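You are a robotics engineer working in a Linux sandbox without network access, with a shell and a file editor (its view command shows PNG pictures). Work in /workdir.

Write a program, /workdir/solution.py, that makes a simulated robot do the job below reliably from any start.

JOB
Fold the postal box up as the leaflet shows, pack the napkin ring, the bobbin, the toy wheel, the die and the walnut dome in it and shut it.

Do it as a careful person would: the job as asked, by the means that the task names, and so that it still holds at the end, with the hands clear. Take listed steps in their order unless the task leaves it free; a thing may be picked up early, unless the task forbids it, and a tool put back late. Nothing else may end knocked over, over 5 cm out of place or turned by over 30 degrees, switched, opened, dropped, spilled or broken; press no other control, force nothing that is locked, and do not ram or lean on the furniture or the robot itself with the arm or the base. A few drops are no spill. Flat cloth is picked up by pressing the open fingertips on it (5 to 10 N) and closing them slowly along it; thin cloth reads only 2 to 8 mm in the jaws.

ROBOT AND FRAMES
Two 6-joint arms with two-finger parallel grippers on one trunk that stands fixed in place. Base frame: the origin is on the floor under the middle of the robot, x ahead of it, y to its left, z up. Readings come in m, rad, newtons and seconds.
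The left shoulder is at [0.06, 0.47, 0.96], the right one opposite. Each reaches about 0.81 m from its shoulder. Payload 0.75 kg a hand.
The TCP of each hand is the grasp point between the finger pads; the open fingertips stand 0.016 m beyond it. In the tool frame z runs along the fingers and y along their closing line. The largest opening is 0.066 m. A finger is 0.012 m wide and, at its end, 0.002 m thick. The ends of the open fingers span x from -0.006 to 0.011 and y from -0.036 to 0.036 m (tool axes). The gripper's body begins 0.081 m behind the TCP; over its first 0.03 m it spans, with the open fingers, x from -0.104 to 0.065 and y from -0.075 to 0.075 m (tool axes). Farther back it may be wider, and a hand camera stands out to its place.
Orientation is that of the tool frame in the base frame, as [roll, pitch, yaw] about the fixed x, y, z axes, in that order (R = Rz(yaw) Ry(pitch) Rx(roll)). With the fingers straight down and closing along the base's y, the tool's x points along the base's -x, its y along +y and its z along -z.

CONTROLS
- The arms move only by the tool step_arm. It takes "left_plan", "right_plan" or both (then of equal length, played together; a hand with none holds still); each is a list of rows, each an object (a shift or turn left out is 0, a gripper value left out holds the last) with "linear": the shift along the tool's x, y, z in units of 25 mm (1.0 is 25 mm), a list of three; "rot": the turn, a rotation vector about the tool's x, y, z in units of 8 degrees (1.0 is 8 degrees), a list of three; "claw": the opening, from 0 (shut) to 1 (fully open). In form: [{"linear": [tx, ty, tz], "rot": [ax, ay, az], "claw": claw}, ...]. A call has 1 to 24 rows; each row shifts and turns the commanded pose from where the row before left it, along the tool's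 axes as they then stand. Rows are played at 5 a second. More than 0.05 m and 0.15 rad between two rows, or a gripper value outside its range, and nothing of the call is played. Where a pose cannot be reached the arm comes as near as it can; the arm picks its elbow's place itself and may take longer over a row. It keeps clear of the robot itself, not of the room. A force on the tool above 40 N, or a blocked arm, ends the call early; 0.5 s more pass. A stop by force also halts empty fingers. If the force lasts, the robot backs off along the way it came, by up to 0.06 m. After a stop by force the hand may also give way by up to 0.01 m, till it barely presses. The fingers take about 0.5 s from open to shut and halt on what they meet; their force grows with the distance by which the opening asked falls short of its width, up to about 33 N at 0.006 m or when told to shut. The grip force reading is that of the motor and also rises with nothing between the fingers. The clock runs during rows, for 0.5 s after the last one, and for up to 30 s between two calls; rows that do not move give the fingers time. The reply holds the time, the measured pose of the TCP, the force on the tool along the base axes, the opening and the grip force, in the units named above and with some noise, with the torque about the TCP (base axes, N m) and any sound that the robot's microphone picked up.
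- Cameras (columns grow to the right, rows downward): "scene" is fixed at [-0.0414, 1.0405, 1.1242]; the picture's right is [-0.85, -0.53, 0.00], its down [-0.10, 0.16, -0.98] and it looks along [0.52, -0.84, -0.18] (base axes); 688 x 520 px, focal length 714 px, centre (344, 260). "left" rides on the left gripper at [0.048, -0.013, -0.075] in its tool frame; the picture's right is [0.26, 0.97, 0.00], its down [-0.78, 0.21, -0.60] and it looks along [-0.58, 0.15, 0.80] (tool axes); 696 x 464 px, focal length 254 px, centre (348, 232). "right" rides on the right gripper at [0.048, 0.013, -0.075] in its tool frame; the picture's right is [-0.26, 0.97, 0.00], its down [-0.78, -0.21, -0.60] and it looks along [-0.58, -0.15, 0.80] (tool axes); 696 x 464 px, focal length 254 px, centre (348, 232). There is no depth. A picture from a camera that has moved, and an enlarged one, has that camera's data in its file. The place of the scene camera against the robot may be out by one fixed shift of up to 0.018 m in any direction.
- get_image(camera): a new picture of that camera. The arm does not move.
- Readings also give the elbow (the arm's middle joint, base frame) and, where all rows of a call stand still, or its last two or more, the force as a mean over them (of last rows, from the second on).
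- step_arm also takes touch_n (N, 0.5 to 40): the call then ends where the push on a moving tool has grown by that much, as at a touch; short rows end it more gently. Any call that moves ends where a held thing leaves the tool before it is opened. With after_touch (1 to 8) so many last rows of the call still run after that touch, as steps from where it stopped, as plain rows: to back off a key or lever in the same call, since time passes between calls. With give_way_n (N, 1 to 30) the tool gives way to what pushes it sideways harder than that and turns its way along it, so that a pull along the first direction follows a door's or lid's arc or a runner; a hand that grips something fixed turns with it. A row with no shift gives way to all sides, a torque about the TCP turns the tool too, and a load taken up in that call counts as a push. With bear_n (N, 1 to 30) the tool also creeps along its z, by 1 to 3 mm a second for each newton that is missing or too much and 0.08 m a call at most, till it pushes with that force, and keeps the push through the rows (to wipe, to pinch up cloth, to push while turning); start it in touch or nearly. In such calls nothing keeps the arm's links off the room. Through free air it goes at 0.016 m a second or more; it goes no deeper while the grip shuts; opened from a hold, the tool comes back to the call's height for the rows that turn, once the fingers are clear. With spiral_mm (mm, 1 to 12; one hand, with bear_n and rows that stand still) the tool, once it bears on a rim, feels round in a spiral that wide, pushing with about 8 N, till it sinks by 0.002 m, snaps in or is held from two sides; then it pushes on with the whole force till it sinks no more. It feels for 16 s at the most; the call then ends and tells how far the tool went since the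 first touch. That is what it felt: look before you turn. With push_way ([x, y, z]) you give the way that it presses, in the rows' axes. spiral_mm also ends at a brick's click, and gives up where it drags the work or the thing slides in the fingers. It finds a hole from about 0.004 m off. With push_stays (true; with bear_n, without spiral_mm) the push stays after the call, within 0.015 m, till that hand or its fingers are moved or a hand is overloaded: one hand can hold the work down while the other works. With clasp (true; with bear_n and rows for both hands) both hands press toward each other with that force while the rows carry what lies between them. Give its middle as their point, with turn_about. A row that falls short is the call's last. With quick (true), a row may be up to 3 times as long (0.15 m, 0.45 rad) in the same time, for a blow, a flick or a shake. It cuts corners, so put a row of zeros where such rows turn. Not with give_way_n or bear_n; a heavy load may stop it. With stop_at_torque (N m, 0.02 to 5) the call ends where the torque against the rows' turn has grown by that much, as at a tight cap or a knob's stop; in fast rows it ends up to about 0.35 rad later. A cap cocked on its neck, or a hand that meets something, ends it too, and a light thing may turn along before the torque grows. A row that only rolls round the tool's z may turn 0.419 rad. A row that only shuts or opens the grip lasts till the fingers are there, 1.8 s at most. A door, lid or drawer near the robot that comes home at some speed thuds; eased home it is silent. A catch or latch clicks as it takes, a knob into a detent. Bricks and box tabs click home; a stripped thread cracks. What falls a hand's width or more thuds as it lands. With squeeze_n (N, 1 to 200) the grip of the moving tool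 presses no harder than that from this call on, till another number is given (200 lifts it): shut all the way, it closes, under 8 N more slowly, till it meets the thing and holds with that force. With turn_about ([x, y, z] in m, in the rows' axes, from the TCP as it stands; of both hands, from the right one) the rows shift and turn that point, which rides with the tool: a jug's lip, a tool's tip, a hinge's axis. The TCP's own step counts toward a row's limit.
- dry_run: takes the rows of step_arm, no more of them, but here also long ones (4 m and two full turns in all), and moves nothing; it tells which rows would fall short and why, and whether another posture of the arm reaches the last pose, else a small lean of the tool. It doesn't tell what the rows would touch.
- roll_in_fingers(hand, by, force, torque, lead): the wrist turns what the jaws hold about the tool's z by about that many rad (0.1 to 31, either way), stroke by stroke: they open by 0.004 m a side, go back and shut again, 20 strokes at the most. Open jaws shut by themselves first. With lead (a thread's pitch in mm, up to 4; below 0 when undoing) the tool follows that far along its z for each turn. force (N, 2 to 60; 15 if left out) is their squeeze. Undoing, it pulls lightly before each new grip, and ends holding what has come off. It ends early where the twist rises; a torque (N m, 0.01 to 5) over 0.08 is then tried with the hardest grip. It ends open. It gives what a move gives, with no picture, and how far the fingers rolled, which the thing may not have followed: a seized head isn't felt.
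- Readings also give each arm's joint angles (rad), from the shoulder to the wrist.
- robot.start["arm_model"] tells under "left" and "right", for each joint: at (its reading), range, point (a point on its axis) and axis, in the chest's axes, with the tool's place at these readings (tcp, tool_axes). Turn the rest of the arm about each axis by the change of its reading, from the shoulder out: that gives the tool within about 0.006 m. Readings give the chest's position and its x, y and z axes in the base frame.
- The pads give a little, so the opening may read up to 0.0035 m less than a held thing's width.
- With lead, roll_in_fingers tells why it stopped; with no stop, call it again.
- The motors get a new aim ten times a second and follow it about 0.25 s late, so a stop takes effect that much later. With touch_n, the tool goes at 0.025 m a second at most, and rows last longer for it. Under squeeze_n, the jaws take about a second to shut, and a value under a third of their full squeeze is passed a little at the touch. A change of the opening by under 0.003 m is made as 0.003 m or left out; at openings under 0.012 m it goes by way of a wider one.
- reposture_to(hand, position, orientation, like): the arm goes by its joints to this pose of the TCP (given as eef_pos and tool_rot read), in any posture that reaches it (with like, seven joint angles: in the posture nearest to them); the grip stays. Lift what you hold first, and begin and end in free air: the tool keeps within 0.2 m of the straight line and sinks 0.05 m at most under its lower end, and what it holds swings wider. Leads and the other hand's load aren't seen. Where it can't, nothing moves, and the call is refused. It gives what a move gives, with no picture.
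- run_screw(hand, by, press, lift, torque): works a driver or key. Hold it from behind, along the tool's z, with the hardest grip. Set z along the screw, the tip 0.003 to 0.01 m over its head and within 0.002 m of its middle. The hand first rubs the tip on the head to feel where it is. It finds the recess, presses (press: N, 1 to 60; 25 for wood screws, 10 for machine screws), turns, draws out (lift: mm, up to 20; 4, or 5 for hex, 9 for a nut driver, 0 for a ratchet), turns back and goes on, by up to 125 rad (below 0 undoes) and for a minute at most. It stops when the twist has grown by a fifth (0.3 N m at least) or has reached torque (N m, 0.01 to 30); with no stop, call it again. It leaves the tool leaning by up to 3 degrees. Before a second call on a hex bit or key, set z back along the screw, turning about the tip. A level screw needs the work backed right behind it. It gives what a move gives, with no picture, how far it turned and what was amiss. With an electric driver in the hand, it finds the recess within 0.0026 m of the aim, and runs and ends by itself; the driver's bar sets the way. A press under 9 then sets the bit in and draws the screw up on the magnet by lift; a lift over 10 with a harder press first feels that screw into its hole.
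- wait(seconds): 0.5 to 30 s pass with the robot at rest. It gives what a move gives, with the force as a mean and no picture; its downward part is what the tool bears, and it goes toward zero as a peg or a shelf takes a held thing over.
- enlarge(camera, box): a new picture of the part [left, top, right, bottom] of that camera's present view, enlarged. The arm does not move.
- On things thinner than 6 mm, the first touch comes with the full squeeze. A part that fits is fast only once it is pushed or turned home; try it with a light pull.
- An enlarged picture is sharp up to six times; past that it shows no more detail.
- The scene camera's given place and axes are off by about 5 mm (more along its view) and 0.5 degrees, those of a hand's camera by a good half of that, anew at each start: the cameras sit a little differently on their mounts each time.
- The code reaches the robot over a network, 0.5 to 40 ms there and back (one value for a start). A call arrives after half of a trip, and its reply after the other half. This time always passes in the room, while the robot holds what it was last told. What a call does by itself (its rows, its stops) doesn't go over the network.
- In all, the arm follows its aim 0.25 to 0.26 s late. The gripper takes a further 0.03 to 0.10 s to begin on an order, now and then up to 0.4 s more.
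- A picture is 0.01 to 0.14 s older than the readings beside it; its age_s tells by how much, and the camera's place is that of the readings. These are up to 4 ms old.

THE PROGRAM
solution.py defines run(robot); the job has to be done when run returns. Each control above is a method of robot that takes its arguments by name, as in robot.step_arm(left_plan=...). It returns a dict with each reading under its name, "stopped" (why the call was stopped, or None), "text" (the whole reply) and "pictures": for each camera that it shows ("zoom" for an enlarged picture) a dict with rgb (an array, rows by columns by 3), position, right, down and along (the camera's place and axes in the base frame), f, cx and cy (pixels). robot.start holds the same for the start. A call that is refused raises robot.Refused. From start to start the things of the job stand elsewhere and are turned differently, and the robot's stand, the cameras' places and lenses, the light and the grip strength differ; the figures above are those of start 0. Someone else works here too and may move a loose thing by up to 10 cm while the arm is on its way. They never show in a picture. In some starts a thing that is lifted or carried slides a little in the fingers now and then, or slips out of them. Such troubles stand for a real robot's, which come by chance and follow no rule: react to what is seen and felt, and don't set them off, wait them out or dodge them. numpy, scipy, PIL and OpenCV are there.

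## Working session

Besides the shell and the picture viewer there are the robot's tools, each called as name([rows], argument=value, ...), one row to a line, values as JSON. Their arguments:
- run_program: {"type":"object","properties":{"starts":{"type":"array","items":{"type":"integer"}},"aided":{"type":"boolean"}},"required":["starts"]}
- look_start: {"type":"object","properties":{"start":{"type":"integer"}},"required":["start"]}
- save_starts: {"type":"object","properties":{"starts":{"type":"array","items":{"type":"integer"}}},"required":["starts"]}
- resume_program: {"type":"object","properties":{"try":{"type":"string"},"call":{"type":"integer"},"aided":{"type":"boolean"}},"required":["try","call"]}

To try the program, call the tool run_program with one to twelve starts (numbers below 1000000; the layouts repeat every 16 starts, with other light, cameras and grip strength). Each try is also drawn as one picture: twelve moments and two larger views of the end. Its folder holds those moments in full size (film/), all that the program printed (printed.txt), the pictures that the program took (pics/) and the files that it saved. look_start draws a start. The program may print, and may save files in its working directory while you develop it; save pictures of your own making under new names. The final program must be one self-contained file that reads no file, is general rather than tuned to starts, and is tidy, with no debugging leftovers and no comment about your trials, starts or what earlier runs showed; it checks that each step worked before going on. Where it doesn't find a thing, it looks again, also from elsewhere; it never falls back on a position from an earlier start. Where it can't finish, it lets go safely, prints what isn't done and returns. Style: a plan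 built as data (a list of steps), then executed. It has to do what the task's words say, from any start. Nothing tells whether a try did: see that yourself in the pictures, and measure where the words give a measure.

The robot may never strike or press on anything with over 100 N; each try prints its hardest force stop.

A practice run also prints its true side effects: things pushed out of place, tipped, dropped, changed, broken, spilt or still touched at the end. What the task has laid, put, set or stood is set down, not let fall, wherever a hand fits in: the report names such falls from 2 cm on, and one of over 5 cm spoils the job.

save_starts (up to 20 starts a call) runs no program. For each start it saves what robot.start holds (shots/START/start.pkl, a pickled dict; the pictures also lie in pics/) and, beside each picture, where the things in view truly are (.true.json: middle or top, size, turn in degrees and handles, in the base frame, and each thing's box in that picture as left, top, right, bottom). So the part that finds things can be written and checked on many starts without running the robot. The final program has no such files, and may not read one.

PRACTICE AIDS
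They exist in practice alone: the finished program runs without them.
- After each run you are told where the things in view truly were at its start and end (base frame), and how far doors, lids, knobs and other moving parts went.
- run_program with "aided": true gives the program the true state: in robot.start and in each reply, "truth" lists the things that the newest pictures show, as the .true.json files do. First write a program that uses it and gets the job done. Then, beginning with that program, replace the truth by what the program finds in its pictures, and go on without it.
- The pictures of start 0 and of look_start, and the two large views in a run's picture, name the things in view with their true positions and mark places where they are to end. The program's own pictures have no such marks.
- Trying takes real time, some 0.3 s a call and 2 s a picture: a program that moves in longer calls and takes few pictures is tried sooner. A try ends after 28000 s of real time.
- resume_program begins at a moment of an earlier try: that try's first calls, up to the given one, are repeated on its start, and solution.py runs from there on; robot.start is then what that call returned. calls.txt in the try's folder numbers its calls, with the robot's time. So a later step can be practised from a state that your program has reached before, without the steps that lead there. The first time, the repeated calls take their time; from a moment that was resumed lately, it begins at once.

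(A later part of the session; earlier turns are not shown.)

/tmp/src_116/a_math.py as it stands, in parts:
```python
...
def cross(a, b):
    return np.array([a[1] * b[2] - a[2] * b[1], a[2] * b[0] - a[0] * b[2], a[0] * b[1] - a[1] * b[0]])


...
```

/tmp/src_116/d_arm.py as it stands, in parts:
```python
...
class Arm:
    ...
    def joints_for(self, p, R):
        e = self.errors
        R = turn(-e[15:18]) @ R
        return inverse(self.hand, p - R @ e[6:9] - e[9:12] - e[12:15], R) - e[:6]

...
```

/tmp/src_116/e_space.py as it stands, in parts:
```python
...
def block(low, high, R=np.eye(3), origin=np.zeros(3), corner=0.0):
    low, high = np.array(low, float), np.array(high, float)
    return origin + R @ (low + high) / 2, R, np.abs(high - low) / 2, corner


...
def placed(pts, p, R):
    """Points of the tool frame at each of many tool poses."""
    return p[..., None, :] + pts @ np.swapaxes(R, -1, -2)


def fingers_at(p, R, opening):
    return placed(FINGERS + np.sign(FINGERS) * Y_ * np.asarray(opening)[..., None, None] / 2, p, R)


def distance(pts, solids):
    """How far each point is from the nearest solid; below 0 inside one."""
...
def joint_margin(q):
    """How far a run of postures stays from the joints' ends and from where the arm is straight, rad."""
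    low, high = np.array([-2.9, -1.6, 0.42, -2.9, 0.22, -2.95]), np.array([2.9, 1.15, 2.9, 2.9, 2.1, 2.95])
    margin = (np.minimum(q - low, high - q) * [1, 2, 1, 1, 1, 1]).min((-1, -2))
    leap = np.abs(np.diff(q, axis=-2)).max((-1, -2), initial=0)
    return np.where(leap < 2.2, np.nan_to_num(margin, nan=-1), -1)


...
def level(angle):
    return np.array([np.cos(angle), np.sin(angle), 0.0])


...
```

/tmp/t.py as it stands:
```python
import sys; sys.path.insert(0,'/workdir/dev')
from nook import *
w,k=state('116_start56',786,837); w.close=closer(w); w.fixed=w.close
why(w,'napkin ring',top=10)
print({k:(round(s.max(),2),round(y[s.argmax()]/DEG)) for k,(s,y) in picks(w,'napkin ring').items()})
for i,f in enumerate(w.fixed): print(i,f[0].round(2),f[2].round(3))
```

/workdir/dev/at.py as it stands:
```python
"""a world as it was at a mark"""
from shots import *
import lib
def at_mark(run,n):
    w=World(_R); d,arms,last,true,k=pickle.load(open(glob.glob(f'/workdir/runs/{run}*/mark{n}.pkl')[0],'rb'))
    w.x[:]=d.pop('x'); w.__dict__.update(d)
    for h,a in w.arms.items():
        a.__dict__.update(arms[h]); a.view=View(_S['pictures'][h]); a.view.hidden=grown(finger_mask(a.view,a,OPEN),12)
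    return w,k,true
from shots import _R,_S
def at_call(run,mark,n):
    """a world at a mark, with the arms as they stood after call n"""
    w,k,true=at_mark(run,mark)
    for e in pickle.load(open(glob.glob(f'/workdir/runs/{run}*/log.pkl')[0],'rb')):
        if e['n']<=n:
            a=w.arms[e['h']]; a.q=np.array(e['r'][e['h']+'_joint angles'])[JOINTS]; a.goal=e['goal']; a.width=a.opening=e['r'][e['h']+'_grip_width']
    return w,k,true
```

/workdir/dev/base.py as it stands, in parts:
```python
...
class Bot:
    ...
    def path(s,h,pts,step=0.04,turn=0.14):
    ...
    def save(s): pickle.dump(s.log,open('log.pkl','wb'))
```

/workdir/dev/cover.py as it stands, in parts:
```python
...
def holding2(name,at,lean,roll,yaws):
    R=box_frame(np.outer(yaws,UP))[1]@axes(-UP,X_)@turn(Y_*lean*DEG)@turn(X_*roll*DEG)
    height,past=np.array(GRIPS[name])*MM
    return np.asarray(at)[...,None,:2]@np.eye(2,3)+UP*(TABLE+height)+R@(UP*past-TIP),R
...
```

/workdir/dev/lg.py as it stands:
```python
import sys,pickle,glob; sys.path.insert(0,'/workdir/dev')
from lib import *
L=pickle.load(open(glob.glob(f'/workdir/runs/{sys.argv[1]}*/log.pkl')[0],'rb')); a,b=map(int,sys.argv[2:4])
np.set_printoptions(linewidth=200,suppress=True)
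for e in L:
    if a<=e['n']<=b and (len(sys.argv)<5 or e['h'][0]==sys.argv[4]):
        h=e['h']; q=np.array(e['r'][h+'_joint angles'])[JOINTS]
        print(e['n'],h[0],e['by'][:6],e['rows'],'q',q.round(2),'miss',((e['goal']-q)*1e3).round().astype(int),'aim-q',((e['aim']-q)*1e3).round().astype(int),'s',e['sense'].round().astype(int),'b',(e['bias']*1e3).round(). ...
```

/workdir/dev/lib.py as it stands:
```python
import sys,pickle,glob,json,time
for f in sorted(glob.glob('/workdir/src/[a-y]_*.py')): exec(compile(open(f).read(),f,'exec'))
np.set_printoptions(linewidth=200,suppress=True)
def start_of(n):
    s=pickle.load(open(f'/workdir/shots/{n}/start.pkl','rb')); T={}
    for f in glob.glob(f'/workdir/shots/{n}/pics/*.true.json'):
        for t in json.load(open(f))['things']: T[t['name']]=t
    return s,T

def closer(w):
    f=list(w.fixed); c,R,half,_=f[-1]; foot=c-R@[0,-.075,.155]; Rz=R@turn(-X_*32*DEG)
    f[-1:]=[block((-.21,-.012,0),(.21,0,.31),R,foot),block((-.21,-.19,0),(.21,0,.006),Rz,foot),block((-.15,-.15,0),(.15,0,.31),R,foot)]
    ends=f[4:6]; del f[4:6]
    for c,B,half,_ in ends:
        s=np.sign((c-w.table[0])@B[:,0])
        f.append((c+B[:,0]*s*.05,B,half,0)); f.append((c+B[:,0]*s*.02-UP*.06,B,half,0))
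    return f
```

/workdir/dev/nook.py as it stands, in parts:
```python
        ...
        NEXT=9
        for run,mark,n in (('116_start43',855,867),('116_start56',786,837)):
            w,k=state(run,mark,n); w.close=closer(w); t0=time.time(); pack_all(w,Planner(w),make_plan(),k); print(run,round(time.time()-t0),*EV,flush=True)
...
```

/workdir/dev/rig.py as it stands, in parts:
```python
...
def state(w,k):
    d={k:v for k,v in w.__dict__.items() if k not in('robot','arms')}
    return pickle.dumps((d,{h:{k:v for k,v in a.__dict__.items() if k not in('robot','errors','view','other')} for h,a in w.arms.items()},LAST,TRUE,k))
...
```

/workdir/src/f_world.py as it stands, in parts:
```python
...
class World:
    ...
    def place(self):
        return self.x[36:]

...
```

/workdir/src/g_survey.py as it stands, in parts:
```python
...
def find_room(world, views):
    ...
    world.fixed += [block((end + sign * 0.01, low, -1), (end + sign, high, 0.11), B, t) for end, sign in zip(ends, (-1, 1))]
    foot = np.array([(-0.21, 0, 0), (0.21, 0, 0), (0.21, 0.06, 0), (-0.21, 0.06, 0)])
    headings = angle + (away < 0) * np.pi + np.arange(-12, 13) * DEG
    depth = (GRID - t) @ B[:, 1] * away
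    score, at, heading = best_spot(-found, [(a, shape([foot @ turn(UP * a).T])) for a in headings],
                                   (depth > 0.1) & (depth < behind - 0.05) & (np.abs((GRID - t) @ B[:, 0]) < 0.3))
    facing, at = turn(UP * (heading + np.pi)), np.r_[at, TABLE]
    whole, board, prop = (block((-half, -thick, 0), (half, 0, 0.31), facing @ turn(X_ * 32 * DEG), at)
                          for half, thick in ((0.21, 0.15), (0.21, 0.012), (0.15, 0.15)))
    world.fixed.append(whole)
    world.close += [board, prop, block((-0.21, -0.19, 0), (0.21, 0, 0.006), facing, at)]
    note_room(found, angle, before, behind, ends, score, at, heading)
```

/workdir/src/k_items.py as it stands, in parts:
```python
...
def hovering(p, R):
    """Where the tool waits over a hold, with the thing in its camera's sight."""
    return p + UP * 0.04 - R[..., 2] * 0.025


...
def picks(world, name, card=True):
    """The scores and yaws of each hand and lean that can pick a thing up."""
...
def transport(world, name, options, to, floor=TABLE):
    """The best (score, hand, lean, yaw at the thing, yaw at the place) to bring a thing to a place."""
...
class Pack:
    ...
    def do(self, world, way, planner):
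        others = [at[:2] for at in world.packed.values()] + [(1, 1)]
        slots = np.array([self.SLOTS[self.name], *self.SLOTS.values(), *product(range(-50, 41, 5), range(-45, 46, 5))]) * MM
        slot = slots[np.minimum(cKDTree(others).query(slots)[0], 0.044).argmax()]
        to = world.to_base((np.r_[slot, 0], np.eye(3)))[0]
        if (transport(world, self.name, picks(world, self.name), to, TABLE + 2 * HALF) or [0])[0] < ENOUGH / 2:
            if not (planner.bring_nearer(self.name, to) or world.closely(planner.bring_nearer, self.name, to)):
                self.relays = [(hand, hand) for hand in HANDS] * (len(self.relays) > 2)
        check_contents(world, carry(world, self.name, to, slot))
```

```bash
cd /workdir; python - <<'E'
import sys; sys.path.insert(0,'/workdir/dev'); from ed import *
sub('src/g_survey.py','((0.21, 0.15), (0.21, 0.012), (0.15, 0.15))','((0.21, 0.15), (0.195, 0.012), (0.15, 0.15))')
sub('dev/lib.py','block((-.21,-.012,0),(.21,0,.31),R,foot)','block((-.195,-.012,0),(.195,0,.31),R,foot)')
E
sed -i "s/for run,mark,n in (('116_start43',855,867),('116_start56',786,837)):/for run,mark,n in (('116_start56',786,837),):/" dev/nook.py; python /tmp/t.py | head -11; timeout 500 python dev/nook.py known; cat /tmp/n1.txt | tail -4;  sed -n '/MARK.*toy wheel/,/MARK.*walnut/p' runs/116_start62/out.txt | grep -v "items\|look" | cut -c1-220
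```

```text
(np.float64(-0.00256356131285429), 'right', 34, np.int64(235), np.float64(-0.01), [-3.0, 1.0, 54.0], [4, 4, 2])
(np.float64(-0.0033110370859503746), 'right', -34, np.int64(60), np.float64(0.09), [-3.0, -1.0, 52.0], [4, 4, 2])
(np.float64(-0.0033419430255889893), 'right', 34, np.int64(240), np.float64(0.09), [-3.0, -3.0, 52.0], [4, 4, 2])
(np.float64(-0.0037620840594172478), 'right', -12, np.int64(110), np.float64(-0.02), [-4.0, 12.0, 23.0], [4, 4, 4])
(np.float64(-0.003764561377465725), 'right', 12, np.int64(270), np.float64(0.0), [-4.0, -2.0, 36.0], [4, 4, 4])
(np.float64(-0.003781351260840893), 'right', -49, np.int64(70), np.float64(0.26), [-4.0, -3.0, 59.0], [4, 4, 2])
(np.float64(-0.003982348375022413), 'right', -56, np.int64(70), np.float64(0.22), [-4.0, -3.0, 54.0], [25, 4, 14])
(np.float64(-0.004006019793450832), 'right', -24, np.int64(65), np.float64(0.06), [-4.0, -2.0, 53.0], [4, 4, 2])
(np.float64(-0.004248696379363537), 'right', 24, np.int64(240), np.float64(0.0), [-4.0, -1.0, 54.0], [4, 4, 2])
(np.float64(-0.004356536082923412), 'right', 24, np.int64(255), np.float64(0.21), [-4.0, -3.0, 54.0], [4, 4, 2])
{}
116_start56 17 ptR42:0.4 Xthere  ptR34:0.5 Xthere  ptR34:0.5 Xthere  ptR34:0.5 Xthere  ptR34:0.5 Xthere  FAILED pack the napkin ring: there is no place for the box where the hands can do this
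116_start62 24 [0.638 0.339] 0.54 1.26 7s PbL34:0.5
116_start62 26 [0.616 0.313] 0.38 1.3 9s pdL49:0.4 PdR49:0.0
116_start62 27 [0.694 0.154] 0.49 0.49 6s pwL42:0.4 PwL12:0.7
116_start62 27 [0.72  0.178] 0.16 0.16 5s pwL49:0.1 PwL24:0.5
MARK 894 1748s 1253s  [25] pack the toy wheel
  route from [-0.065  0.494] 79 -> here left cost 0.00 score 0.41 {} 
  896 spot toy wheel 0.94 moved [ 0.  -0.8] err [-1.5  1.9] {'wal': 9.4, 'toy': 2.6, 'die': 8.4}
 899 took toy wheel: l tips [121.8 -88.8 9.5] [ 159.3 -101.6 9.5] lag [-0.1 2.7 -2.6] F [2. 4. 2.] w 39.6/0.0 sq 16
   T 902 {toy wheel: (0.449, -0.093, 0.812, 0)}
Trying to pack the toy wheel: something is under the toy wheel.
 913 left toy wheel: l tips [116.5 -65.1 63.5] [172.9 -85. 63.6] lag [ 1.1 -1.9 4.3] F [-4. -6. -3.] w 59.8/59.6 sq 0
   T 915 {napkin ring: (0.515, -0.105, 0.757, 0), toy wheel: (0.609, 0.058, 0.75, 0)}
  route from [-0.063  0.493] 79 -> here left cost 0.15 score 0.35 {} 
  919 spot toy wheel 0.94 moved [-0.8  0. ] err [-1.2  2.4] {'wal': 9.9, 'toy': 2.6, 'die': 8.6}
 922 took toy wheel: l tips [121.4 -91.7 8.8] [ 158.8 -104.6 8.7] lag [-0. 1.8 -1.9] F [2. 3. 2.] w 39.6/0.0 sq 16
   T 925 {toy wheel: (0.446, -0.091, 0.811, 0)}
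Trying to pack the toy wheel: something is under the toy wheel.
 936 left toy wheel: l tips [118.5 -69.8 61.8] [175.1 -89.2 62. ] lag [-1.1 -1.1 5.2] F [-2. -7. -2.] w 59.8/59.6 sq 0
   T 938 {box: (0.489, -0.059, 79.0, 0), bobbin: (0.488, -0.064, 0.759, 0), toy wheel: (0.608, 0.061, 0.75, 0)}
  route from [-0.061  0.491] 79 -> here left cost 0.30 score 0.26 {} 
  942 spot toy wheel 0.94 moved [ 0.  -0.8] err [-1.2  1.6] {'wal': 9.4, 'toy': 2.6, 'die': 8.6}
 945 took toy wheel: l tips [123.9 -91.7 8.4] [ 161.4 -104.5 8.6] lag [-2. 2.2 -1.6] F [2. 3. 2.] w 39.6/0.0 sq 16
   T 948 {toy wheel: (0.448, -0.088, 0.81, 1)}
Trying to pack the toy wheel: something is under the toy wheel.
 959 left toy wheel: l tips [117.3 -69.8 61.2] [173.9 -89.2 61.1] lag [ 0.5 -0.5 5.8] F [-3. -5. -3.] w 59.8/59.6 sq 0
   T 961 {box: (0.485, -0.057, 79.0, 0), napkin ring: (0.51, -0.102, 0.757, 0), bobbin: (0.484, -0.062, 0.759, 0), toy wheel: (0.607, 0.062, 0.75, 0)}
  route from [-0.06   0.488] 79 -> here left cost 0.45 score 0.30 {} 
  965 spot toy wheel 0.94 moved [0.  0.7] err [-2.4  2.4] {'wal': 9.4, 'toy': 2.5, 'die': 8.3}
 968 took toy wheel: l tips [121.6 -94.2 9.7] [ 159. -107.1 9.7] lag [ 0.5 3. -2.8] F [1. 1. 2.] w 39.6/0.0 sq 16
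   T 971 {toy wheel: (0.442, -0.088, 0.811, 1)}
Trying to pack the toy wheel: something is under the toy wheel.
 982 left toy wheel: l tips [118.2 -71. 62.9] [174.8 -90.4 62.8] lag [-0.1 -1.2 5.1] F [-3. -5. -4.] w 59.8/59.6 sq 0
   T 984 {box: (0.482, -0.054, 79.0, 0), napkin ring: (0.507, -0.099, 0.757, 0), bobbin: (0.484, -0.056, 0.759, 0), toy wheel: (0.604, 0.064, 0.75, 0)}
  route from [-0.057  0.484] 80 -> here left cost 0.60 score 0.36 {} 
  988 spot toy wheel 0.93 moved [0. 0.] err [-1.3  2.3] {'wal': 9.5, 'toy': 2.8, 'die': 8.8}
 991 took toy wheel: l tips [121.4 -95.1 8.1] [ 159.2 -108.3 7.9] lag [-1.2 1.7 -1.1] F [2. 4. 2.] w 40.0/0.0 sq 16
   T 994 {toy wheel: (0.44, -0.085, 0.811, 1)}
   CLIP 1000 row 1 (row 1: the arm can't take that pose from this posture; short by 0.0 m and 0.07 rad)
 1001 left toy wheel: l tips [-48.3 59. 55.3] [-2. 42.8 54.1] lag [-8.6 -4.4 15.1] F [-5. -4. -3.] w 49.0/49.0 sq 0
   T 1002 {box: (0.473, -0.056, 73.0, 0), napkin ring: (0.492, -0.103, 0.757, 0), bobbin: (0.473, -0.058, 0.759, 0), toy wheel: (0.432, -0.087, 0.753, 0)}
  1002 packed ['napkin ring', 'bobbin', 'toy wheel']  []
MARK 1002 1950s 1369s  [26] pack the die
  route from [-0.057  0.484] 79 -> here left cost 0.00 score 0.71 {} 
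  1004 spot die 0.92 moved [ 0.  -0.7] err [-11.5   0.1] {'wal': 8.8, 'die': 2.0}
Trying to pack the die: the left arm fell short.
  route from [-0.059  0.474] 74 -> here left cost 0.15 score 0.71 {} 
  1014 spot die 0.94 moved [-0.8  0.7] err [-2.4  2.7] {'wal': 9.9, 'die': 1.7}
 1017 took die: l tips [291.7 -19.1 7.4] [316.7 -4. 7.4] lag [-0.1 -0.5 1.1] F [0. 2. 2.] w 29.2/0.0 sq 16
 1023 left die: l tips [122.5 65.6 71.8] [171.5 66.6 71.8] lag [1. 0.2 0.6] F [-1. -0. -2.] w 49.0/49.2 sq 0
   T 1029 {die: (0.452, 0.102, 0.755, 0)}
  1029 spot die 0.91 moved [0.7 0.7] err [-1.4  3.8] {'wal': 9.1, 'die': 2.3}
 1032 took die: r tips [156.4 80.9 12.7] [157.1 51.7 12.8] lag [-2.8 0.5 -2.4] F [-4. 2. 1.] w 29.2/0.0 sq 16
   T 1035 {die: (0.511, -0.041, 0.814, 1)}
 1042 left die: r tips [25.8 -5.2 70.6] [ 14.4 -53.2 70.3] lag [ 0.2 -1.8 3.8] F [ 5. -3. -3.] w 49.3/49.2 sq 0
   T 1043 {bobbin: (0.468, -0.057, 0.759, 0), die: (0.516, -0.04, 0.758, 0)}
  1043 packed ['napkin ring', 'bobbin', 'toy wheel', 'die']  []
MARK 1043 2039s 1419s  [27] pack the walnut dome
```

```bash
cd /workdir; python dev/lg.py 116_start62 901 907 l | cut -c1-220;  python dev/lg.py 116_start62 993 1007 l | cut -c1-220; cat > /tmp/t2.py <<'E'
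import sys; sys.path.insert(0,'/workdir/dev')
from at import *
for d in sorted(glob.glob('/workdir/runs/11[056]*/')):
    ms=sorted(int(os.path.basename(f)[4:-4]) for f in glob.glob(d+'mark*.pkl'))
    if not ms: continue
    w,k,T=at_mark(d.split('/')[-2],ms[0])
    if 'leaflet' not in T: continue
    c,R,h,_=w.fixed[-1]; foot=c-R@[0,-.075,.155]; t=T['leaflet']; a=level(t['yaw']*DEG); a*=np.sign(a@level(w.place[2])); n=cross(UP,a)
    off=np.r_[w.place[:2]-T['postal box']['centre'][:2],0]
    e=foot-off-np.array(t['centre'])
    print(d[-12:],'along',round(e@a*1e3),'across',round(e@n*1e3),'ang',round(np.arcsin(cross(a,R[:,0]*np.sign(R[:,0]@a))[2])/DEG,1))
E
python /tmp/t2.py
```

```text
901 l move 13 q [ 1.05  0.95  1.01 -0.58  0.61 -2.2 ] miss [  0   0  -2  10   3 -11] aim-q [  2  -8 -14   7   6  -9] s [ 1  1 -1 -1  1  1] b [ 0  1 -1] F [-2  7  2]
903 l move 9 q [ 1.05  1.04  1.   -0.64  0.55 -2.13] miss [ 1 -1  7 -9  0 11] aim-q [ 3 -9 -6 -8 -3  7] s [ 1  1 -1 -1 -1  1] b [ 0  1 -2] F [-3  4  2]
904 l move 6 q [ 1.05  1.05  0.98 -0.66  0.53 -2.09] miss [ 1 14  9 -5  5  1] aim-q [ 3  6 -2 -7  2  0] s [ 1  1 -1 -1 -1  1] b [0 1 0] F [-2  6 10]
905 l trace 2 q [ 1.05  1.05  0.98 -0.66  0.53 -2.09] miss [ 1 14  9 -5  5  1] aim-q [ 3  6 -2 -7  2  0] s [ 1  1 -1 -1 -1  1] b [0 1 0] F [-2  6  9]
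906 l trace 2 q [ 1.05  1.05  0.98 -0.67  0.53 -2.09] miss [ 1 13 10 -2  7 -2] aim-q [ 3 12  2 -7  7 -2] s [ 1  1 -1 -1 -1  1] b [0 1 0] F [-1  3 10]
907 l trace 2 q [ 1.06  1.05  0.98 -0.68  0.53 -2.08] miss [-1 11 12  5  2 -9] aim-q [  2  17   8  -2   5 -10] s [ 1  1 -1 -1 -1  1] b [0 1 0] F [-3  5 14]
993 l move 13 q [ 1.06  0.91  1.1  -0.62  0.58 -2.15] miss [-2 -5  1  0 -5 -2] aim-q [  0 -11 -12   0  -3  -1] s [ 1  1 -1 -1  1  1] b [ 0  1 -2] F [-3  6  1]
995 l move 9 q [ 1.06  1.    1.09 -0.7   0.52 -2.06] miss [ -2   1   8 -11  -3  10] aim-q [  0  -8  -5 -12 -11  10] s [ 1  1 -1 -1 -1  1] b [ 0  0 -1] F [-3  5  3]
996 l move 6 q [ 1.06  1.    1.08 -0.73  0.5  -2.01] miss [  0  18   4   2   5 -12] aim-q [ 2 12 -8 -3 -3 -9] s [ 1  1 -1 -1 -1  1] b [ 0  3 -1] F [-1  4  9]
997 l trace 2 q [ 1.06  1.01  1.08 -0.73  0.49 -2.01] miss [  0  16   4   2   7 -12] aim-q [ 2 10 -8 -3 -1 -9] s [ 1  1 -1 -1 -1  1] b [ 0  3 -1] F [-2  3  9]
998 l trace 2 q [ 1.07  1.01  1.08 -0.74  0.49 -2.  ] miss [ -3   9   6  13   9 -26] aim-q [ -1  13  -6   9   4 -29] s [ 1  1 -1 -1 -1  1] b [ 0  3 -1] F [ 0 -2  8]
999 l trace 2 q [ 1.07  1.01  1.08 -0.74  0.49 -2.  ] miss [ -3   9   6   9   9 -23] aim-q [ -3  19  -5  11   8 -40] s [ 1  1 -1 -1 -1  1] b [ 0  3 -1] F [-2  2 11]
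1000 l set_do 2 q [ 1.07  1.01  1.08 -0.73  0.49 -2.  ] miss [ -3  11   6   2   7 -23] aim-q [ -3  21  -5   4   6 -40] s [ 1  1 -1 -1 -1  1] b [ 0  3 -1] F [0 1 1]
1001 l move 7 q [ 1.08  0.85  1.3  -0.82  0.46 -1.91] miss [   5    9  -90  136   83 -161] aim-q [   7  -36  -90  132   83 -158] s [ 1 -1  1 -1  1  1] b [ 0  2 -1] F [ 3 -6 -3]
1003 l swing 19 q [ 0.4   0.84  1.08  0.09  1.18 -2.45] miss [  23   38 -139  -30  126   35] aim-q [  21   31 -150  -28  128   32] s [-1  1 -1  1  1 -1] b [0 1 0] F [-6  3  0]
1005 l move 7 q [ 0.42  0.94  1.05  0.06  1.15 -2.42] miss [  1 -15 -77  -2  83  10] aim-q [  0 -20 -73   0  81  11] s [ 0  1  1  1 -1  0] b [0 2 4] F [-6  2  0]
1006 l move 2 q [ 0.42  0.94  1.05  0.06  1.16 -2.42] miss [ 0 -8  2 -1 -3  1] aim-q [ -1 -54   5   1   2   2] s [ 0 -1  1  1  1  0] b [0 2 3] F [ 0  0 -3]
1007 l let_go 2 q [ 0.42  0.94  1.05  0.06  1.16 -2.42] miss [ 0 -8  4 -1 -3  1] aim-q [ -1 -54   7   1   2   2] s [ 0 -1  1  1  1  0] b [0 2 3] F [ 0  0 -2]
110_start18/ along 0 across 100 ang -1.7
110_start20/ along 18 across 95 ang -2.7
110_start23/ along 0 across 96 ang -0.6
110_start24/ along 0 across 96 ang -1.3
110_start25/ along 10 across 95 ang -0.3
110_start26/ along 4 across 98 ang -0.2
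110_start27/ along 0 across 96 ang -0.3
110_start28/ along 11 across 95 ang -1.0
115_start29/ along 10 across 99 ang -0.2
115_start31/ along 14 across 86 ang 2.6
115_start34/ along -1 across 99 ang -1.6
115_start35/ along 9 across 97 ang -0.3
115_start37/ along -14 across 95 ang -0.1
115_start38/ along 20 across 95 ang -0.1
115_start39/ along -1 across 98 ang 0.2
115_start40/ along 5 across 100 ang -1.2
116_start36/ along 12 across 95 ang -1.7
116_start41/ along -3 across 98 ang -0.9
116_start43/ along 6 across 96 ang 0.0
116_start44/ along 3 across 98 ang -1.2
116_start45/ along 3 across 99 ang -1.1
116_start47/ along 9 across 90 ang 0.6
116_start49/ along 2 across 96 ang -0.6
116_start50/ along 11 across 95 ang 0.3
116_start55/ along 11 across 98 ang 0.3
116_start56/ along 19 across 96 ang -0.4
```

```bash
cd /workdir; python - <<'E'
from PIL import Image
fs=['/workdir/runs/116_start62/p0902.png','/workdir/runs/116_start62/p0994.png']
ims=[Image.open(f).convert('RGB').resize((696,464)) for f in fs]
W=Image.new('RGB',(696*2,464))
for i,im in enumerate(ims): W.paste(im,((i%2)*696,(i//2)*464))
W.save('/tmp/v.png')
E
```

```text
(no output)
```

View /tmp/v.png

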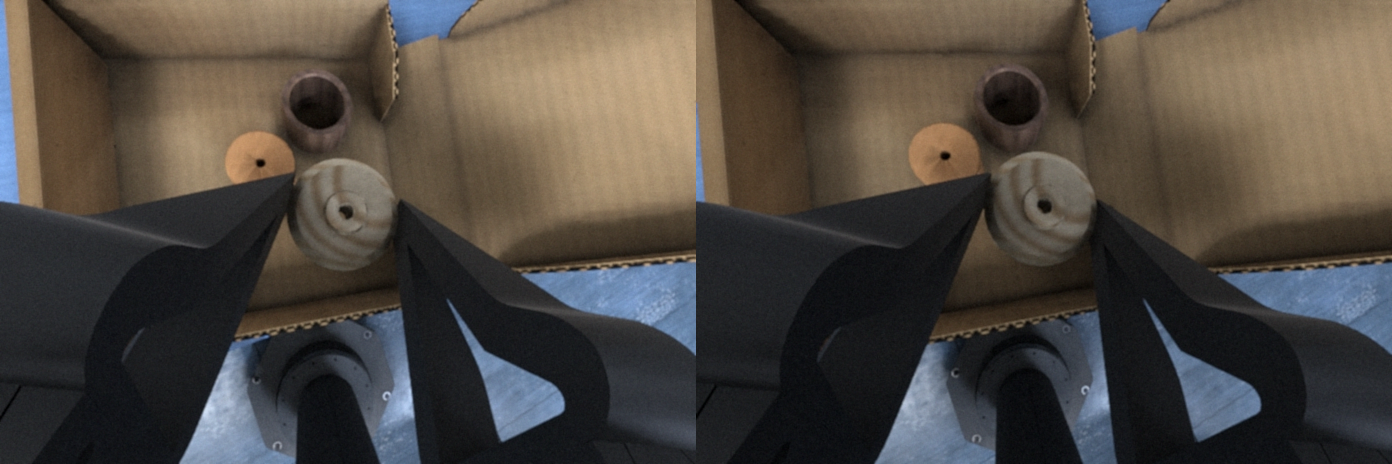

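```bash
cd /workdir; python - <<'E'
import sys; sys.path.insert(0,'/workdir/dev'); from ed import *
sub('src/g_survey.py','(0.195, 0.012)','(0.18, 0.012)')
sub('dev/lib.py','block((-.195,-.012,0),(.195,0,.31),R,foot)','block((-.18,-.012,0),(.18,0,.31),R,foot)')
sub('src/k_items.py','''        if (transport(world, self.name, picks(world, self.name), to, TABLE + 2 * HALF) or [0])[0] < ENOUGH / 2:
''','''        least = 0.5 if any(step is self for step, _ in planner.failed) else ENOUGH / 2
        if (transport(world, self.name, picks(world, self.name), to, TABLE + 2 * HALF) or [0])[0] < least:
''')
E
python /tmp/t.py | head -11 | cut -c1-200 | tail -5; timeout 500 python dev/nook.py known
```

```text
(np.float64(-0.0020119016990065575), 'right', -34, np.int64(65), np.float64(0.17), [-2.0, 9.0, 51.0], [4, 4, 2])
(np.float64(-0.0020260762053991854), 'right', 34, np.int64(235), np.float64(-0.01), [0.0, 11.0, 54.0], [4, 5, 2])
(np.float64(-0.002073834650218487), 'right', -24, np.int64(115), np.float64(0.37), [-2.0, 13.0, 25.0], [4, 4, 4])
(np.float64(-0.00209672749042511), 'right', 24, np.int64(245), np.float64(0.08), [-2.0, 10.0, 52.0], [4, 4, 2])
{}
116_start56 18 ptR42:0.4 Xthere  ptR34:0.5 Xthere  ptR34:0.5 Xthere  ptR34:0.5 Xthere  ptR34:0.5 Xthere  FAILED pack the napkin ring: there is no place for the box where the hands can do this
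```

```bash
cd /workdir; cat src/i_fold.py; grep -n "^class \|^def " src/j_two.py
```

```text
# ---------------------------------------------------------------- folding a panel with one hand
# One fingertip pins the card beside the crease while the other takes the panel's edge up and over.
# Figures here are in mm and degrees.

LEVERS = {"side": 43, "wing": 35, "flap": 34, "inner wall": 43.5}


def sin(degrees):
    return np.sin(degrees * DEG)


def cos(degrees):
    return np.cos(degrees * DEG)


def bend(angles, name):
    """How far a panel is folded. The inner wall's two creases count as one."""
    return (angles[name] + (name == "inner wall") * angles["wall top"]) / DEG


def bent(angles, name, degrees):
    if name == "inner wall":
        return {**angles, name: degrees * DEG / 2, "wall top": degrees * DEG / 2}
    return {**angles, name: degrees * DEG}


def springs_back(name, peak):
    """The angle that a panel comes to rest at after being folded so far."""
    return 0.585 * (peak - (28 if name == "inner wall" else 14)) + 3


def jaw_gap(length, angle, pin, tilt):
    """The opening at which the outer finger touches the panel, the inner tip being so far from the crease."""
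    along, normal = np.array([cos(angle), sin(angle)]), np.array([sin(angle), -cos(angle)])
    pts = np.r_[np.linspace(0, length, 200)[:, None] * along + 1.5 * normal, [length * along - 1.5 * normal]]
    across, up = ((pts - (-pin, 1.5)) @ [[cos(tilt), -sin(tilt)], [sin(tilt), cos(tilt)]]).T
    return np.max((across - np.tan(5.5 * DEG) * up)[up >= 0], initial=0)


def following(length, pin, start, first_tilt, tilt):
    """The panel's angle while its edge keeps its place on the tilting finger."""
    up = length * sin(start - first_tilt) + pin * (sin(tilt) - sin(first_tilt))
    return tilt + np.arcsin(np.clip(up / length, -1, 1)) / DEG


def prying(length, pin, start, first_tilt, most):
    """The tilts that lift the edge till closing the fingers can take over."""
    tilts = [first_tilt]
    while tilts[-1] < most and (len(tilts) < 3 or following(length, pin, start, first_tilt, tilts[-1]) - tilts[-1] < 38):
        tilts.append(min(most, tilts[-1] + min(1 + 0.25 * (tilts[-1] - first_tilt), 3)))
    return tilts[1:]


def rolling(length, pin, tilt, angle, end, most):
    """Pairs of tilt and panel angle that roll the panel over, so that the outer tip at last keeps its place on it."""
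    def on_arc(a):
        return np.arctan2(lever * sin(a), pin + lever * cos(a)) / DEG

    lever = np.clip(pin * sin(most), 0.6 * length, 0.77 * length)
    top = min(most, on_arc(np.arange(90, 180)).max())
    angles = np.linspace(angle, end, int(max((top - tilt) / 3.5, (end - angle) / 7)) + 2)[1:]
    ramp = tilt + (top - tilt) * np.minimum((angles - angle) / max(min(end, top + 70) - angle, 25), 1)
    return np.column_stack([np.where(angles > 125, np.minimum(ramp, on_arc(angles)), ramp), angles])


class Jaws:
    """Poses of a hand that closes across a crease. Places are given outwards and upwards from the crease."""

    def __init__(self, name, angles, along, flip, lean):
        two = name == "inner wall"
        at, self.out, self.up, self.axis = crease("wall top" if two else name, angles)
        self.at = at + (self.axis * along + self.out * 3.5 * two) * MM
        self.flip, self.lean = flip, lean

    def inner(self, tilt, opening, out, up=None):
        T = turn(self.axis * tilt * DEG)
        R = axes(T @ -self.up, self.flip * (T @ self.out)) @ turn(Y_ * self.lean * DEG)
        up = (1.5 + max(0, 2 * sin(tilt)) if up is None else up) + 4.8 * abs(sin(self.lean))
        return self.at + (self.out * out + self.up * up) * MM - R @ (TIP - Y_ * self.flip * opening * MM / 2), R, opening * MM

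    def outer(self, tilt, opening, out, up=-1.5):
        return self.inner(tilt, opening, out - opening * cos(tilt), up - opening * sin(tilt))

    def landed(self, world, arm):
        """The same jaws at the place along the crease where the hand has come down."""
        jaws = copy(self)
        jaws.at = self.at + self.axis * ((world.point_in_box(arm.tip()) - self.at) @ self.axis)
        return jaws

    def tip(self, world, arm, finger):
        """Where the inner (-1) or outer (1) fingertip is."""
        at = (world.point_in_box(arm.tip(finger * self.flip)) - self.at) / MM
        return at @ self.out, at @ self.up - 4.8 * abs(sin(self.lean))


class Fold:
    """One stroke, repeated if need be, that leaves a panel resting at no less than an angle."""

    tries = 8

    def __init__(self, name, least, aim, exact=False):
        self.name, self.least, self.aim, self.exact = name, least, aim, exact
        self.length = next(length for kind, length in LEVERS.items() if kind in name)
        self.what = f"fold the {name} to {least} degrees"
        self.panels = ["wall top"] * (name == "inner wall") + [name]
        self.stiff = exact and "side" in name                   # its ears meet the flat walls, so it needs a long lever
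        self.extra = 0.0                                        # what the last stroke fell short by
        self.harder = 0.0                                       # too light a pinch drops the edge, too hard slides the card

    def done(self, world):
        return bend(world.angles, self.name) >= self.least

    def result(self, angles):
        return self.left_at(angles, self.aim)

    def left_at(self, angles, degrees):
        """The card's angles after a stroke. The flat walls bend a side's ears back as it goes over."""
        ears = {NAMES[k]: -13 * DEG for k in CARRIED[self.name][1:] if self.stiff}
        return bent({**angles, **ears}, self.name, max(degrees, bend(angles, self.name)))

    def reach(self, start):
        """Where the outer tip passes the edge and comes down, the opening, the first tilt and the stroke's last angle."""
        passing = self.length * cos(start) + 4 + 2 * sin(start)
        out = passing - 4 * self.stiff
        opening = 66 if self.stiff else min(66, out + self.length + 2)
        end = 150 if self.stiff else 180 if opening - out > 0.85 * self.length else 135
        if self.exact:
            end = min(end, (self.aim + self.extra - springs_back(self.name, 0)) / 0.585 + 4)
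        return passing, out, opening, -np.arcsin(3 / opening) / DEG, end

    def ways(self, angles):
        start = bend(angles, self.name)
        passing, out, opening, first, end = self.reach(start)
        pin, ways = opening - out, []
        others = panel_solids(angles, 8 * MM, [NAMES[k] for k in CARRIED[self.name]])
        near = panel_solids(angles, 3 * MM, [NAMES[k] for k in CARRIED[self.name]] + ["wall top"])
        rims = edge_points(angles, ~np.isin(EDGE_PANEL, CARRIED[self.name]))[0]
        tilts = (44, 39, 34) if start < 50 else (40, 35, 30) if self.stiff else (35, 30)
        places = (0,) if "wall" in self.name else (0, 25, -25)
        for most, along, flip, lean in product(tilts, places, (1, -1), (0, 10, -10, 20, -20, 30, -30)):
            jaws = Jaws(self.name, angles, along, flip, lean)
            last = min(end, most + 90)
            poses = [jaws.outer(first, opening, passing, 60), jaws.outer(first, opening, out),
                     jaws.inner(most * 0.6, opening - 10, -pin), jaws.inner(most, jaw_gap(self.length, last, pin, most), -pin)]
            gap = min(distance(rims, hand_solids(*pose)[:len(HAND_BLOCKS)]).min() for pose in poses[1:]) / MM
            cost = (abs(lean) / 40) ** 2 + abs(along) / 250 + (tilts[0] - most) / 35 + max(0, 12 - gap) / 40
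            way = Way(poses, cost, [jaws.at, jaws.at - jaws.out * pin * MM], jaws=jaws, most=most)
            if gap > 6 and way.room(others, near) > 0:
                ways.append(way)
        return ways

    def do(self, world, way):
        arm, jaws, length = world.arms[way.hand], way.jaws, self.length
        passing, out, opening, tilt, end = self.reach(bend(world.angles, self.name))
        world.travel(arm.hand, world.to_base(jaws.outer(tilt, opening, passing, 60)))
        world.look(arm.hand, self.panels)
        start = angle = bend(world.angles, self.name)
        if self.done(world):
            return
        passing, out, opening, tilt, end = self.reach(start)
        landing = world.to_base((jaws.at + jaws.out * out * MM, np.eye(3)))[0]
        under = 4 * (start < 10 and distance(landing, [world.table]) > 14 * MM)     # beyond the table's edge
        tilt -= np.arcsin(under / opening) / DEG
        finger = -jaws.flip * (1 if under else 0.4)
        pose = world.to_base(jaws.outer(tilt, opening, out, -1.5 - under))
        arm.move([world.to_base(jaws.outer(tilt, opening, passing, 30)), raised(pose, 12 * MM)], free=True)
        arm.settle(*raised(pose, 9 * MM)[:2], tries=1)
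        arm.move([pose], step=3 * MM, rest=0)
        arm.bear(pose, 11, finger, (1,))
        jaws, opening = jaws.landed(world, arm), arm.width / MM
        pin = -jaws.tip(world, arm, -1)[0]
        note(world, arm, "touch")
        pose, arm.opening = world.to_base(jaws.inner(tilt, opening, -pin)), arm.width
        if start - tilt < 38:
            pose = world.to_base(jaws.inner(tilt, min(opening - 3.1, jaw_gap(length, start, pin, tilt) + 1), -pin))
            arm.press([pose], 11, finger, squeeze_n=8)
            arm.boost = min(arm.boost, 3)
        arm.bear(pose, 26 if start - tilt < 38 else 20, finger, (0.8, 1))
        note(world, arm, "down")
        pin = -jaws.tip(world, arm, -1)[0]
        inner = -pin
        if start - tilt < 38:
            tilt, angle, pin, inner = self.pry(world, arm, jaws, start, tilt, pin, way.most)
        if angle - tilt > 33:
            tilt, angle = self.roll(world, arm, jaws, tilt, angle, pin, inner, end, way.most)
        opening, inner = min(66, arm.width / MM + 8), jaws.tip(world, arm, -1)[0]
        arm.opening = arm.width + MM
        arm.press([world.to_base(jaws.inner(tilt, opening, inner))], 12, -jaws.flip)
        arm.move([world.to_base(jaws.inner(tilt, opening, inner, 10)), world.to_base(jaws.inner(0, 66, inner, 60))],
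                 step=10 * MM, spin=5 * DEG)
        world.angles = self.left_at(world.angles, springs_back(self.name, angle))
        world.disturbed()
        was = world.to_base((jaws.at, np.eye(3)))[0]
        world.inspect(arm.hand, self.panels)
        if bend(world.angles, self.name) < 5:
            slid = (world.point_in_box(was) - jaws.at) @ jaws.out > 3 * MM
            self.harder = -2 if slid or self.harder > 4 else self.harder + 2.5
        if start > 50:
            self.extra = np.clip(self.extra + self.aim - bend(world.angles, self.name), 0, 12)

    def pry(self, world, arm, jaws, start, first, pin, most):
        """Pinch the edge lightly and tilt the hand about the inner tip."""
        def gap(t):
            return jaw_gap(self.length, following(self.length, pin, start, first, t), pin, t)

        squeeze, tilt = 17 + max(43 - self.length, 0) / 4 + self.harder * (start < 5) - 0.3 * (start - first), first
        arm.grip((gap(first) - 10) * MM, squeeze_n=squeeze)
        for _ in range(3):
            if arm.squeeze < 0.6 * squeeze:
                arm.grip(arm.opening)
        inner, inwards = jaws.tip(world, arm, -1)[0], -box_frame(world.place)[1] @ jaws.out
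        pin += np.clip(arm.width / MM - gap(first) + 1.5, -8, 0)
        tilts = prying(self.length, pin, start, first, most)
        for part in np.array_split(tilts, max(1, len(tilts) // 3)):
            off = arm.width / MM - gap(tilt)
            shut = min(arm.opening, (gap(part[-1]) + off - 6) * MM)
            shut = arm.opening if arm.opening - shut < 0.1 * MM else min(shut, arm.opening - 3.1 * MM)
            arm.play([(arm.joints_for(*world.to_base(jaws.inner(t, gap(t) + off, inner))[:2]), shut, 28, -jaws.flip,
                       inwards * np.interp(t - first, (0, 3, 8, 28), (0, 6, 6, 4))) for t in part],
                     squeeze_n=max(4, squeeze - 0.5 * max(0, part.mean() - 8)))
            arm.adapt(28)
            tilt = part[-1]
            note(world, arm, f"pry {tilt:.0f} {gap(tilt) + off:.1f}", 2)
            lost = arm.width / MM - gap(tilt) - off
            if lost < -3 and arm.squeeze > 7 and arm.width > arm.opening + 2 * MM:      # the card has slid, but is still held
                pin, squeeze = pin + lost, squeeze - 3
            elif lost < -4:
                break
        return tilt, following(self.length, pin, start, first, tilt), pin, inner

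    def roll(self, world, arm, jaws, tilt, angle, pin, inner, end, most):
        """Close the fingers to take the panel over, then let it come back slowly."""
        def at(t, a, tight=1.5):
            gap = min(66, jaw_gap(self.length, a, pin, t))
            return *world.to_base(jaws.inner(t, gap - tight / 2, inner))[:2], max(gap - tight, 0) * MM

        angles = np.arange(angle, max(end, angle + 1))
        angle = angles[np.argmin([abs(jaw_gap(self.length, a, pin, tilt) - arm.width / MM) for a in angles])]
        arm.opening, path, passed = arm.width, rolling(self.length, pin, tilt, angle, max(end, angle + 1), most), []
        for part in np.array_split(path, (len(path) + 3) // 4):
            arm.press([at(*step) for step in part], 21 if part[-1][1] < 162 else 13, -jaws.flip, squeeze_n=12, spin=5 * DEG)
            passed += list(part)
            note(world, arm, f"roll {part[-1][0]:.0f} {part[-1][1]:.0f} {arm.opening / MM:.1f}", 2)
            if arm.width - arm.opening > 5 * MM:
                break
        peak, arm.opening = passed[-1][1], arm.width
        if self.stiff and peak > 140:
            peak = self.crush(world, arm, jaws, passed[-1][0])
        loose = max(max(t for t, _ in passed) + 35, springs_back(self.name, peak) + 8)
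        back = [step for step in passed[::-1] if step[1] > loose][1::2]
        back.append((back[-1][0] if back else passed[-1][0], min(loose, peak)))
        arm.boost = min(arm.boost, 2)
        arm.press([at(*step, 0) for step in back], 15, -jaws.flip, spin=6 * DEG, step=8 * MM)
        return back[-1][0], peak

    def crush(self, world, arm, jaws, tilt):
        """Bear on the panel with the outer fingertip alone. Gives the angle that it goes to."""
        out, up = jaws.tip(world, arm, 1)
        pose = world.to_base(jaws.outer(tilt - 12, arm.width / MM, out - 1.5, up - 3))
        arm.boost = 0.0
        for force in (20, 25 + self.extra / 3, 28 + self.extra / 3, 28 + self.extra / 3):
            if arm.force[2] < 28:
                arm.press([pose], force, jaws.flip, squeeze_n=22, spin=6.5 * DEG)
                arm.boost = min(arm.boost, 3)
                note(world, arm, "crush")
        out, up = jaws.tip(world, arm, 1)
        return np.arctan2(up - 3, out) / DEG
6:def pins(spots, solids, for_fingers, sides=range(0, 360, 30), slant=0):
20:def take_places(world, way, pose, force):
32:def pin(world, way, force):
47:def unpin(world, way):
61:class Ear:
159:def front_profile(front, top, inner):
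165:def wedging(jaws, tilt, opening, edge):
172:def wedge(world, arm, poses):
181:class Bend:
251:class Lock:
368:def lid_height(angles):
373:class Lift:
436:class Raise:
508:class Shut(Raise):
645:class Home:
```

```bash
cd /workdir; cat > /tmp/t.py <<'E'
import sys; sys.path.insert(0,'/workdir/dev')
from nook import *
from cover import holding2
w,k=state('116_start56',786,837); f=closer(w); name='napkin ring'; at=w.items[name]
c,R,h,_=f[4]
for half in (.21,.195,.18):
  f[4]=(c,R,np.r_[half,h[1:]],0)
  for roll in (0,12,-12,20,-20,30,-30):
    rows=[]
    for lean in LEANS:
        yaws=np.arange(0,360,7.5)*DEG
        p,Rr=holding2(name,at,lean,roll,yaws); p,Rr=np.stack([p,hovering(p,Rr)],1),np.stack([Rr,Rr],1); q=w.arms['right'].joints_for(p,Rr); jm=joint_margin(q)
        for i in np.flatnonzero(jm>0):
            g=min(distance(placed(BODY,p[i],Rr[i]),f).min(),distance(fingers_at(p[i],Rr[i],.06),f[:5]+f[6:]).min(),placed(CORNERS,p[i],Rr[i])[...,2].min()-TABLE)
            rows.append((round(float(min(g,jm[i]/6))*1e3),lean,i*7.5,round(float(jm[i]),2)))
    print(half,roll,[tuple(map(float,r)) for r in sorted(rows,reverse=True)[:3]])
E
python /tmp/t.py
```

```text
0.21 0 [(-5.0, 42.0, 247.5, 0.23), (-5.0, 34.0, 247.5, 0.22), (-5.0, 34.0, 240.0, 0.09)]
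0.21 12 [(-4.0, 12.0, 210.0, 0.04), (-4.0, -12.0, 135.0, 0.11), (-4.0, -12.0, 127.5, 0.06)]
0.21 -12 [(-4.0, 24.0, 292.5, 0.25), (-5.0, 42.0, 277.5, 0.37), (-5.0, 42.0, 262.5, 0.19)]
0.21 20 [(-3.0, -24.0, 105.0, 0.1), (-3.0, -34.0, 105.0, 0.28), (-3.0, -34.0, 90.0, 0.03)]
0.21 -20 [(-3.0, 24.0, 300.0, 0.27), (-4.0, 34.0, 270.0, 0.05), (-4.0, 24.0, 285.0, 0.15)]
0.21 30 [(0.0, -24.0, 112.5, 0.03), (-3.0, 24.0, 187.5, 0.13), (-3.0, -34.0, 112.5, 0.21)]
0.21 -30 [(0.0, 12.0, 307.5, 0.06), (-3.0, 24.0, 292.5, 0.08), (-4.0, 34.0, 285.0, 0.09)]
0.195 0 [(-3.0, 34.0, 240.0, 0.09), (-3.0, -34.0, 60.0, 0.09), (-4.0, 42.0, 247.5, 0.23)]
0.195 12 [(-2.0, 24.0, 217.5, 0.11), (-2.0, 12.0, 217.5, 0.1), (-2.0, 12.0, 210.0, 0.04)]
0.195 -12 [(-1.0, -42.0, 37.5, 0.01), (-3.0, -12.0, 37.5, 0.1), (-3.0, -34.0, 45.0, 0.2)]
0.195 20 [(0.0, 12.0, 187.5, 0.08), (-1.0, -24.0, 105.0, 0.1), (-2.0, 24.0, 210.0, 0.24)]
0.195 -20 [(-1.0, 24.0, 285.0, 0.15), (-2.0, 24.0, 300.0, 0.27), (-2.0, 24.0, 277.5, 0.01)]
0.195 30 [(1.0, 24.0, 187.5, 0.13), (1.0, -24.0, 112.5, 0.03), (-1.0, 12.0, 172.5, 0.1)]
0.195 -30 [(0.0, 24.0, 292.5, 0.08), (0.0, 12.0, 307.5, 0.06), (-2.0, 34.0, 292.5, 0.23)]
0.18 0 [(2.0, -56.0, 67.5, 0.18), (0.0, 12.0, 270.0, 0.0), (0.0, -49.0, 67.5, 0.22)]
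0.18 12 [(2.0, -24.0, 90.0, 0.05), (2.0, -49.0, 82.5, 0.2), (1.0, -34.0, 82.5, 0.12)]
0.18 -12 [(1.0, -56.0, 52.5, 0.17), (0.0, 42.0, 262.5, 0.19), (0.0, 34.0, 262.5, 0.14)]
0.18 20 [(8.0, 12.0, 187.5, 0.08), (5.0, -24.0, 105.0, 0.1), (3.0, -12.0, 127.5, 0.06)]
0.18 -20 [(5.0, 24.0, 285.0, 0.15), (2.0, 24.0, 277.5, 0.01), (2.0, -34.0, 22.5, 0.03)]
0.18 30 [(6.0, 24.0, 187.5, 0.13), (6.0, -34.0, 105.0, 0.07), (5.0, 0.0, 150.0, 0.03)]
0.18 -30 [(12.0, 24.0, 292.5, 0.08), (2.0, 34.0, 285.0, 0.09), (2.0, 24.0, 300.0, 0.21)]
```

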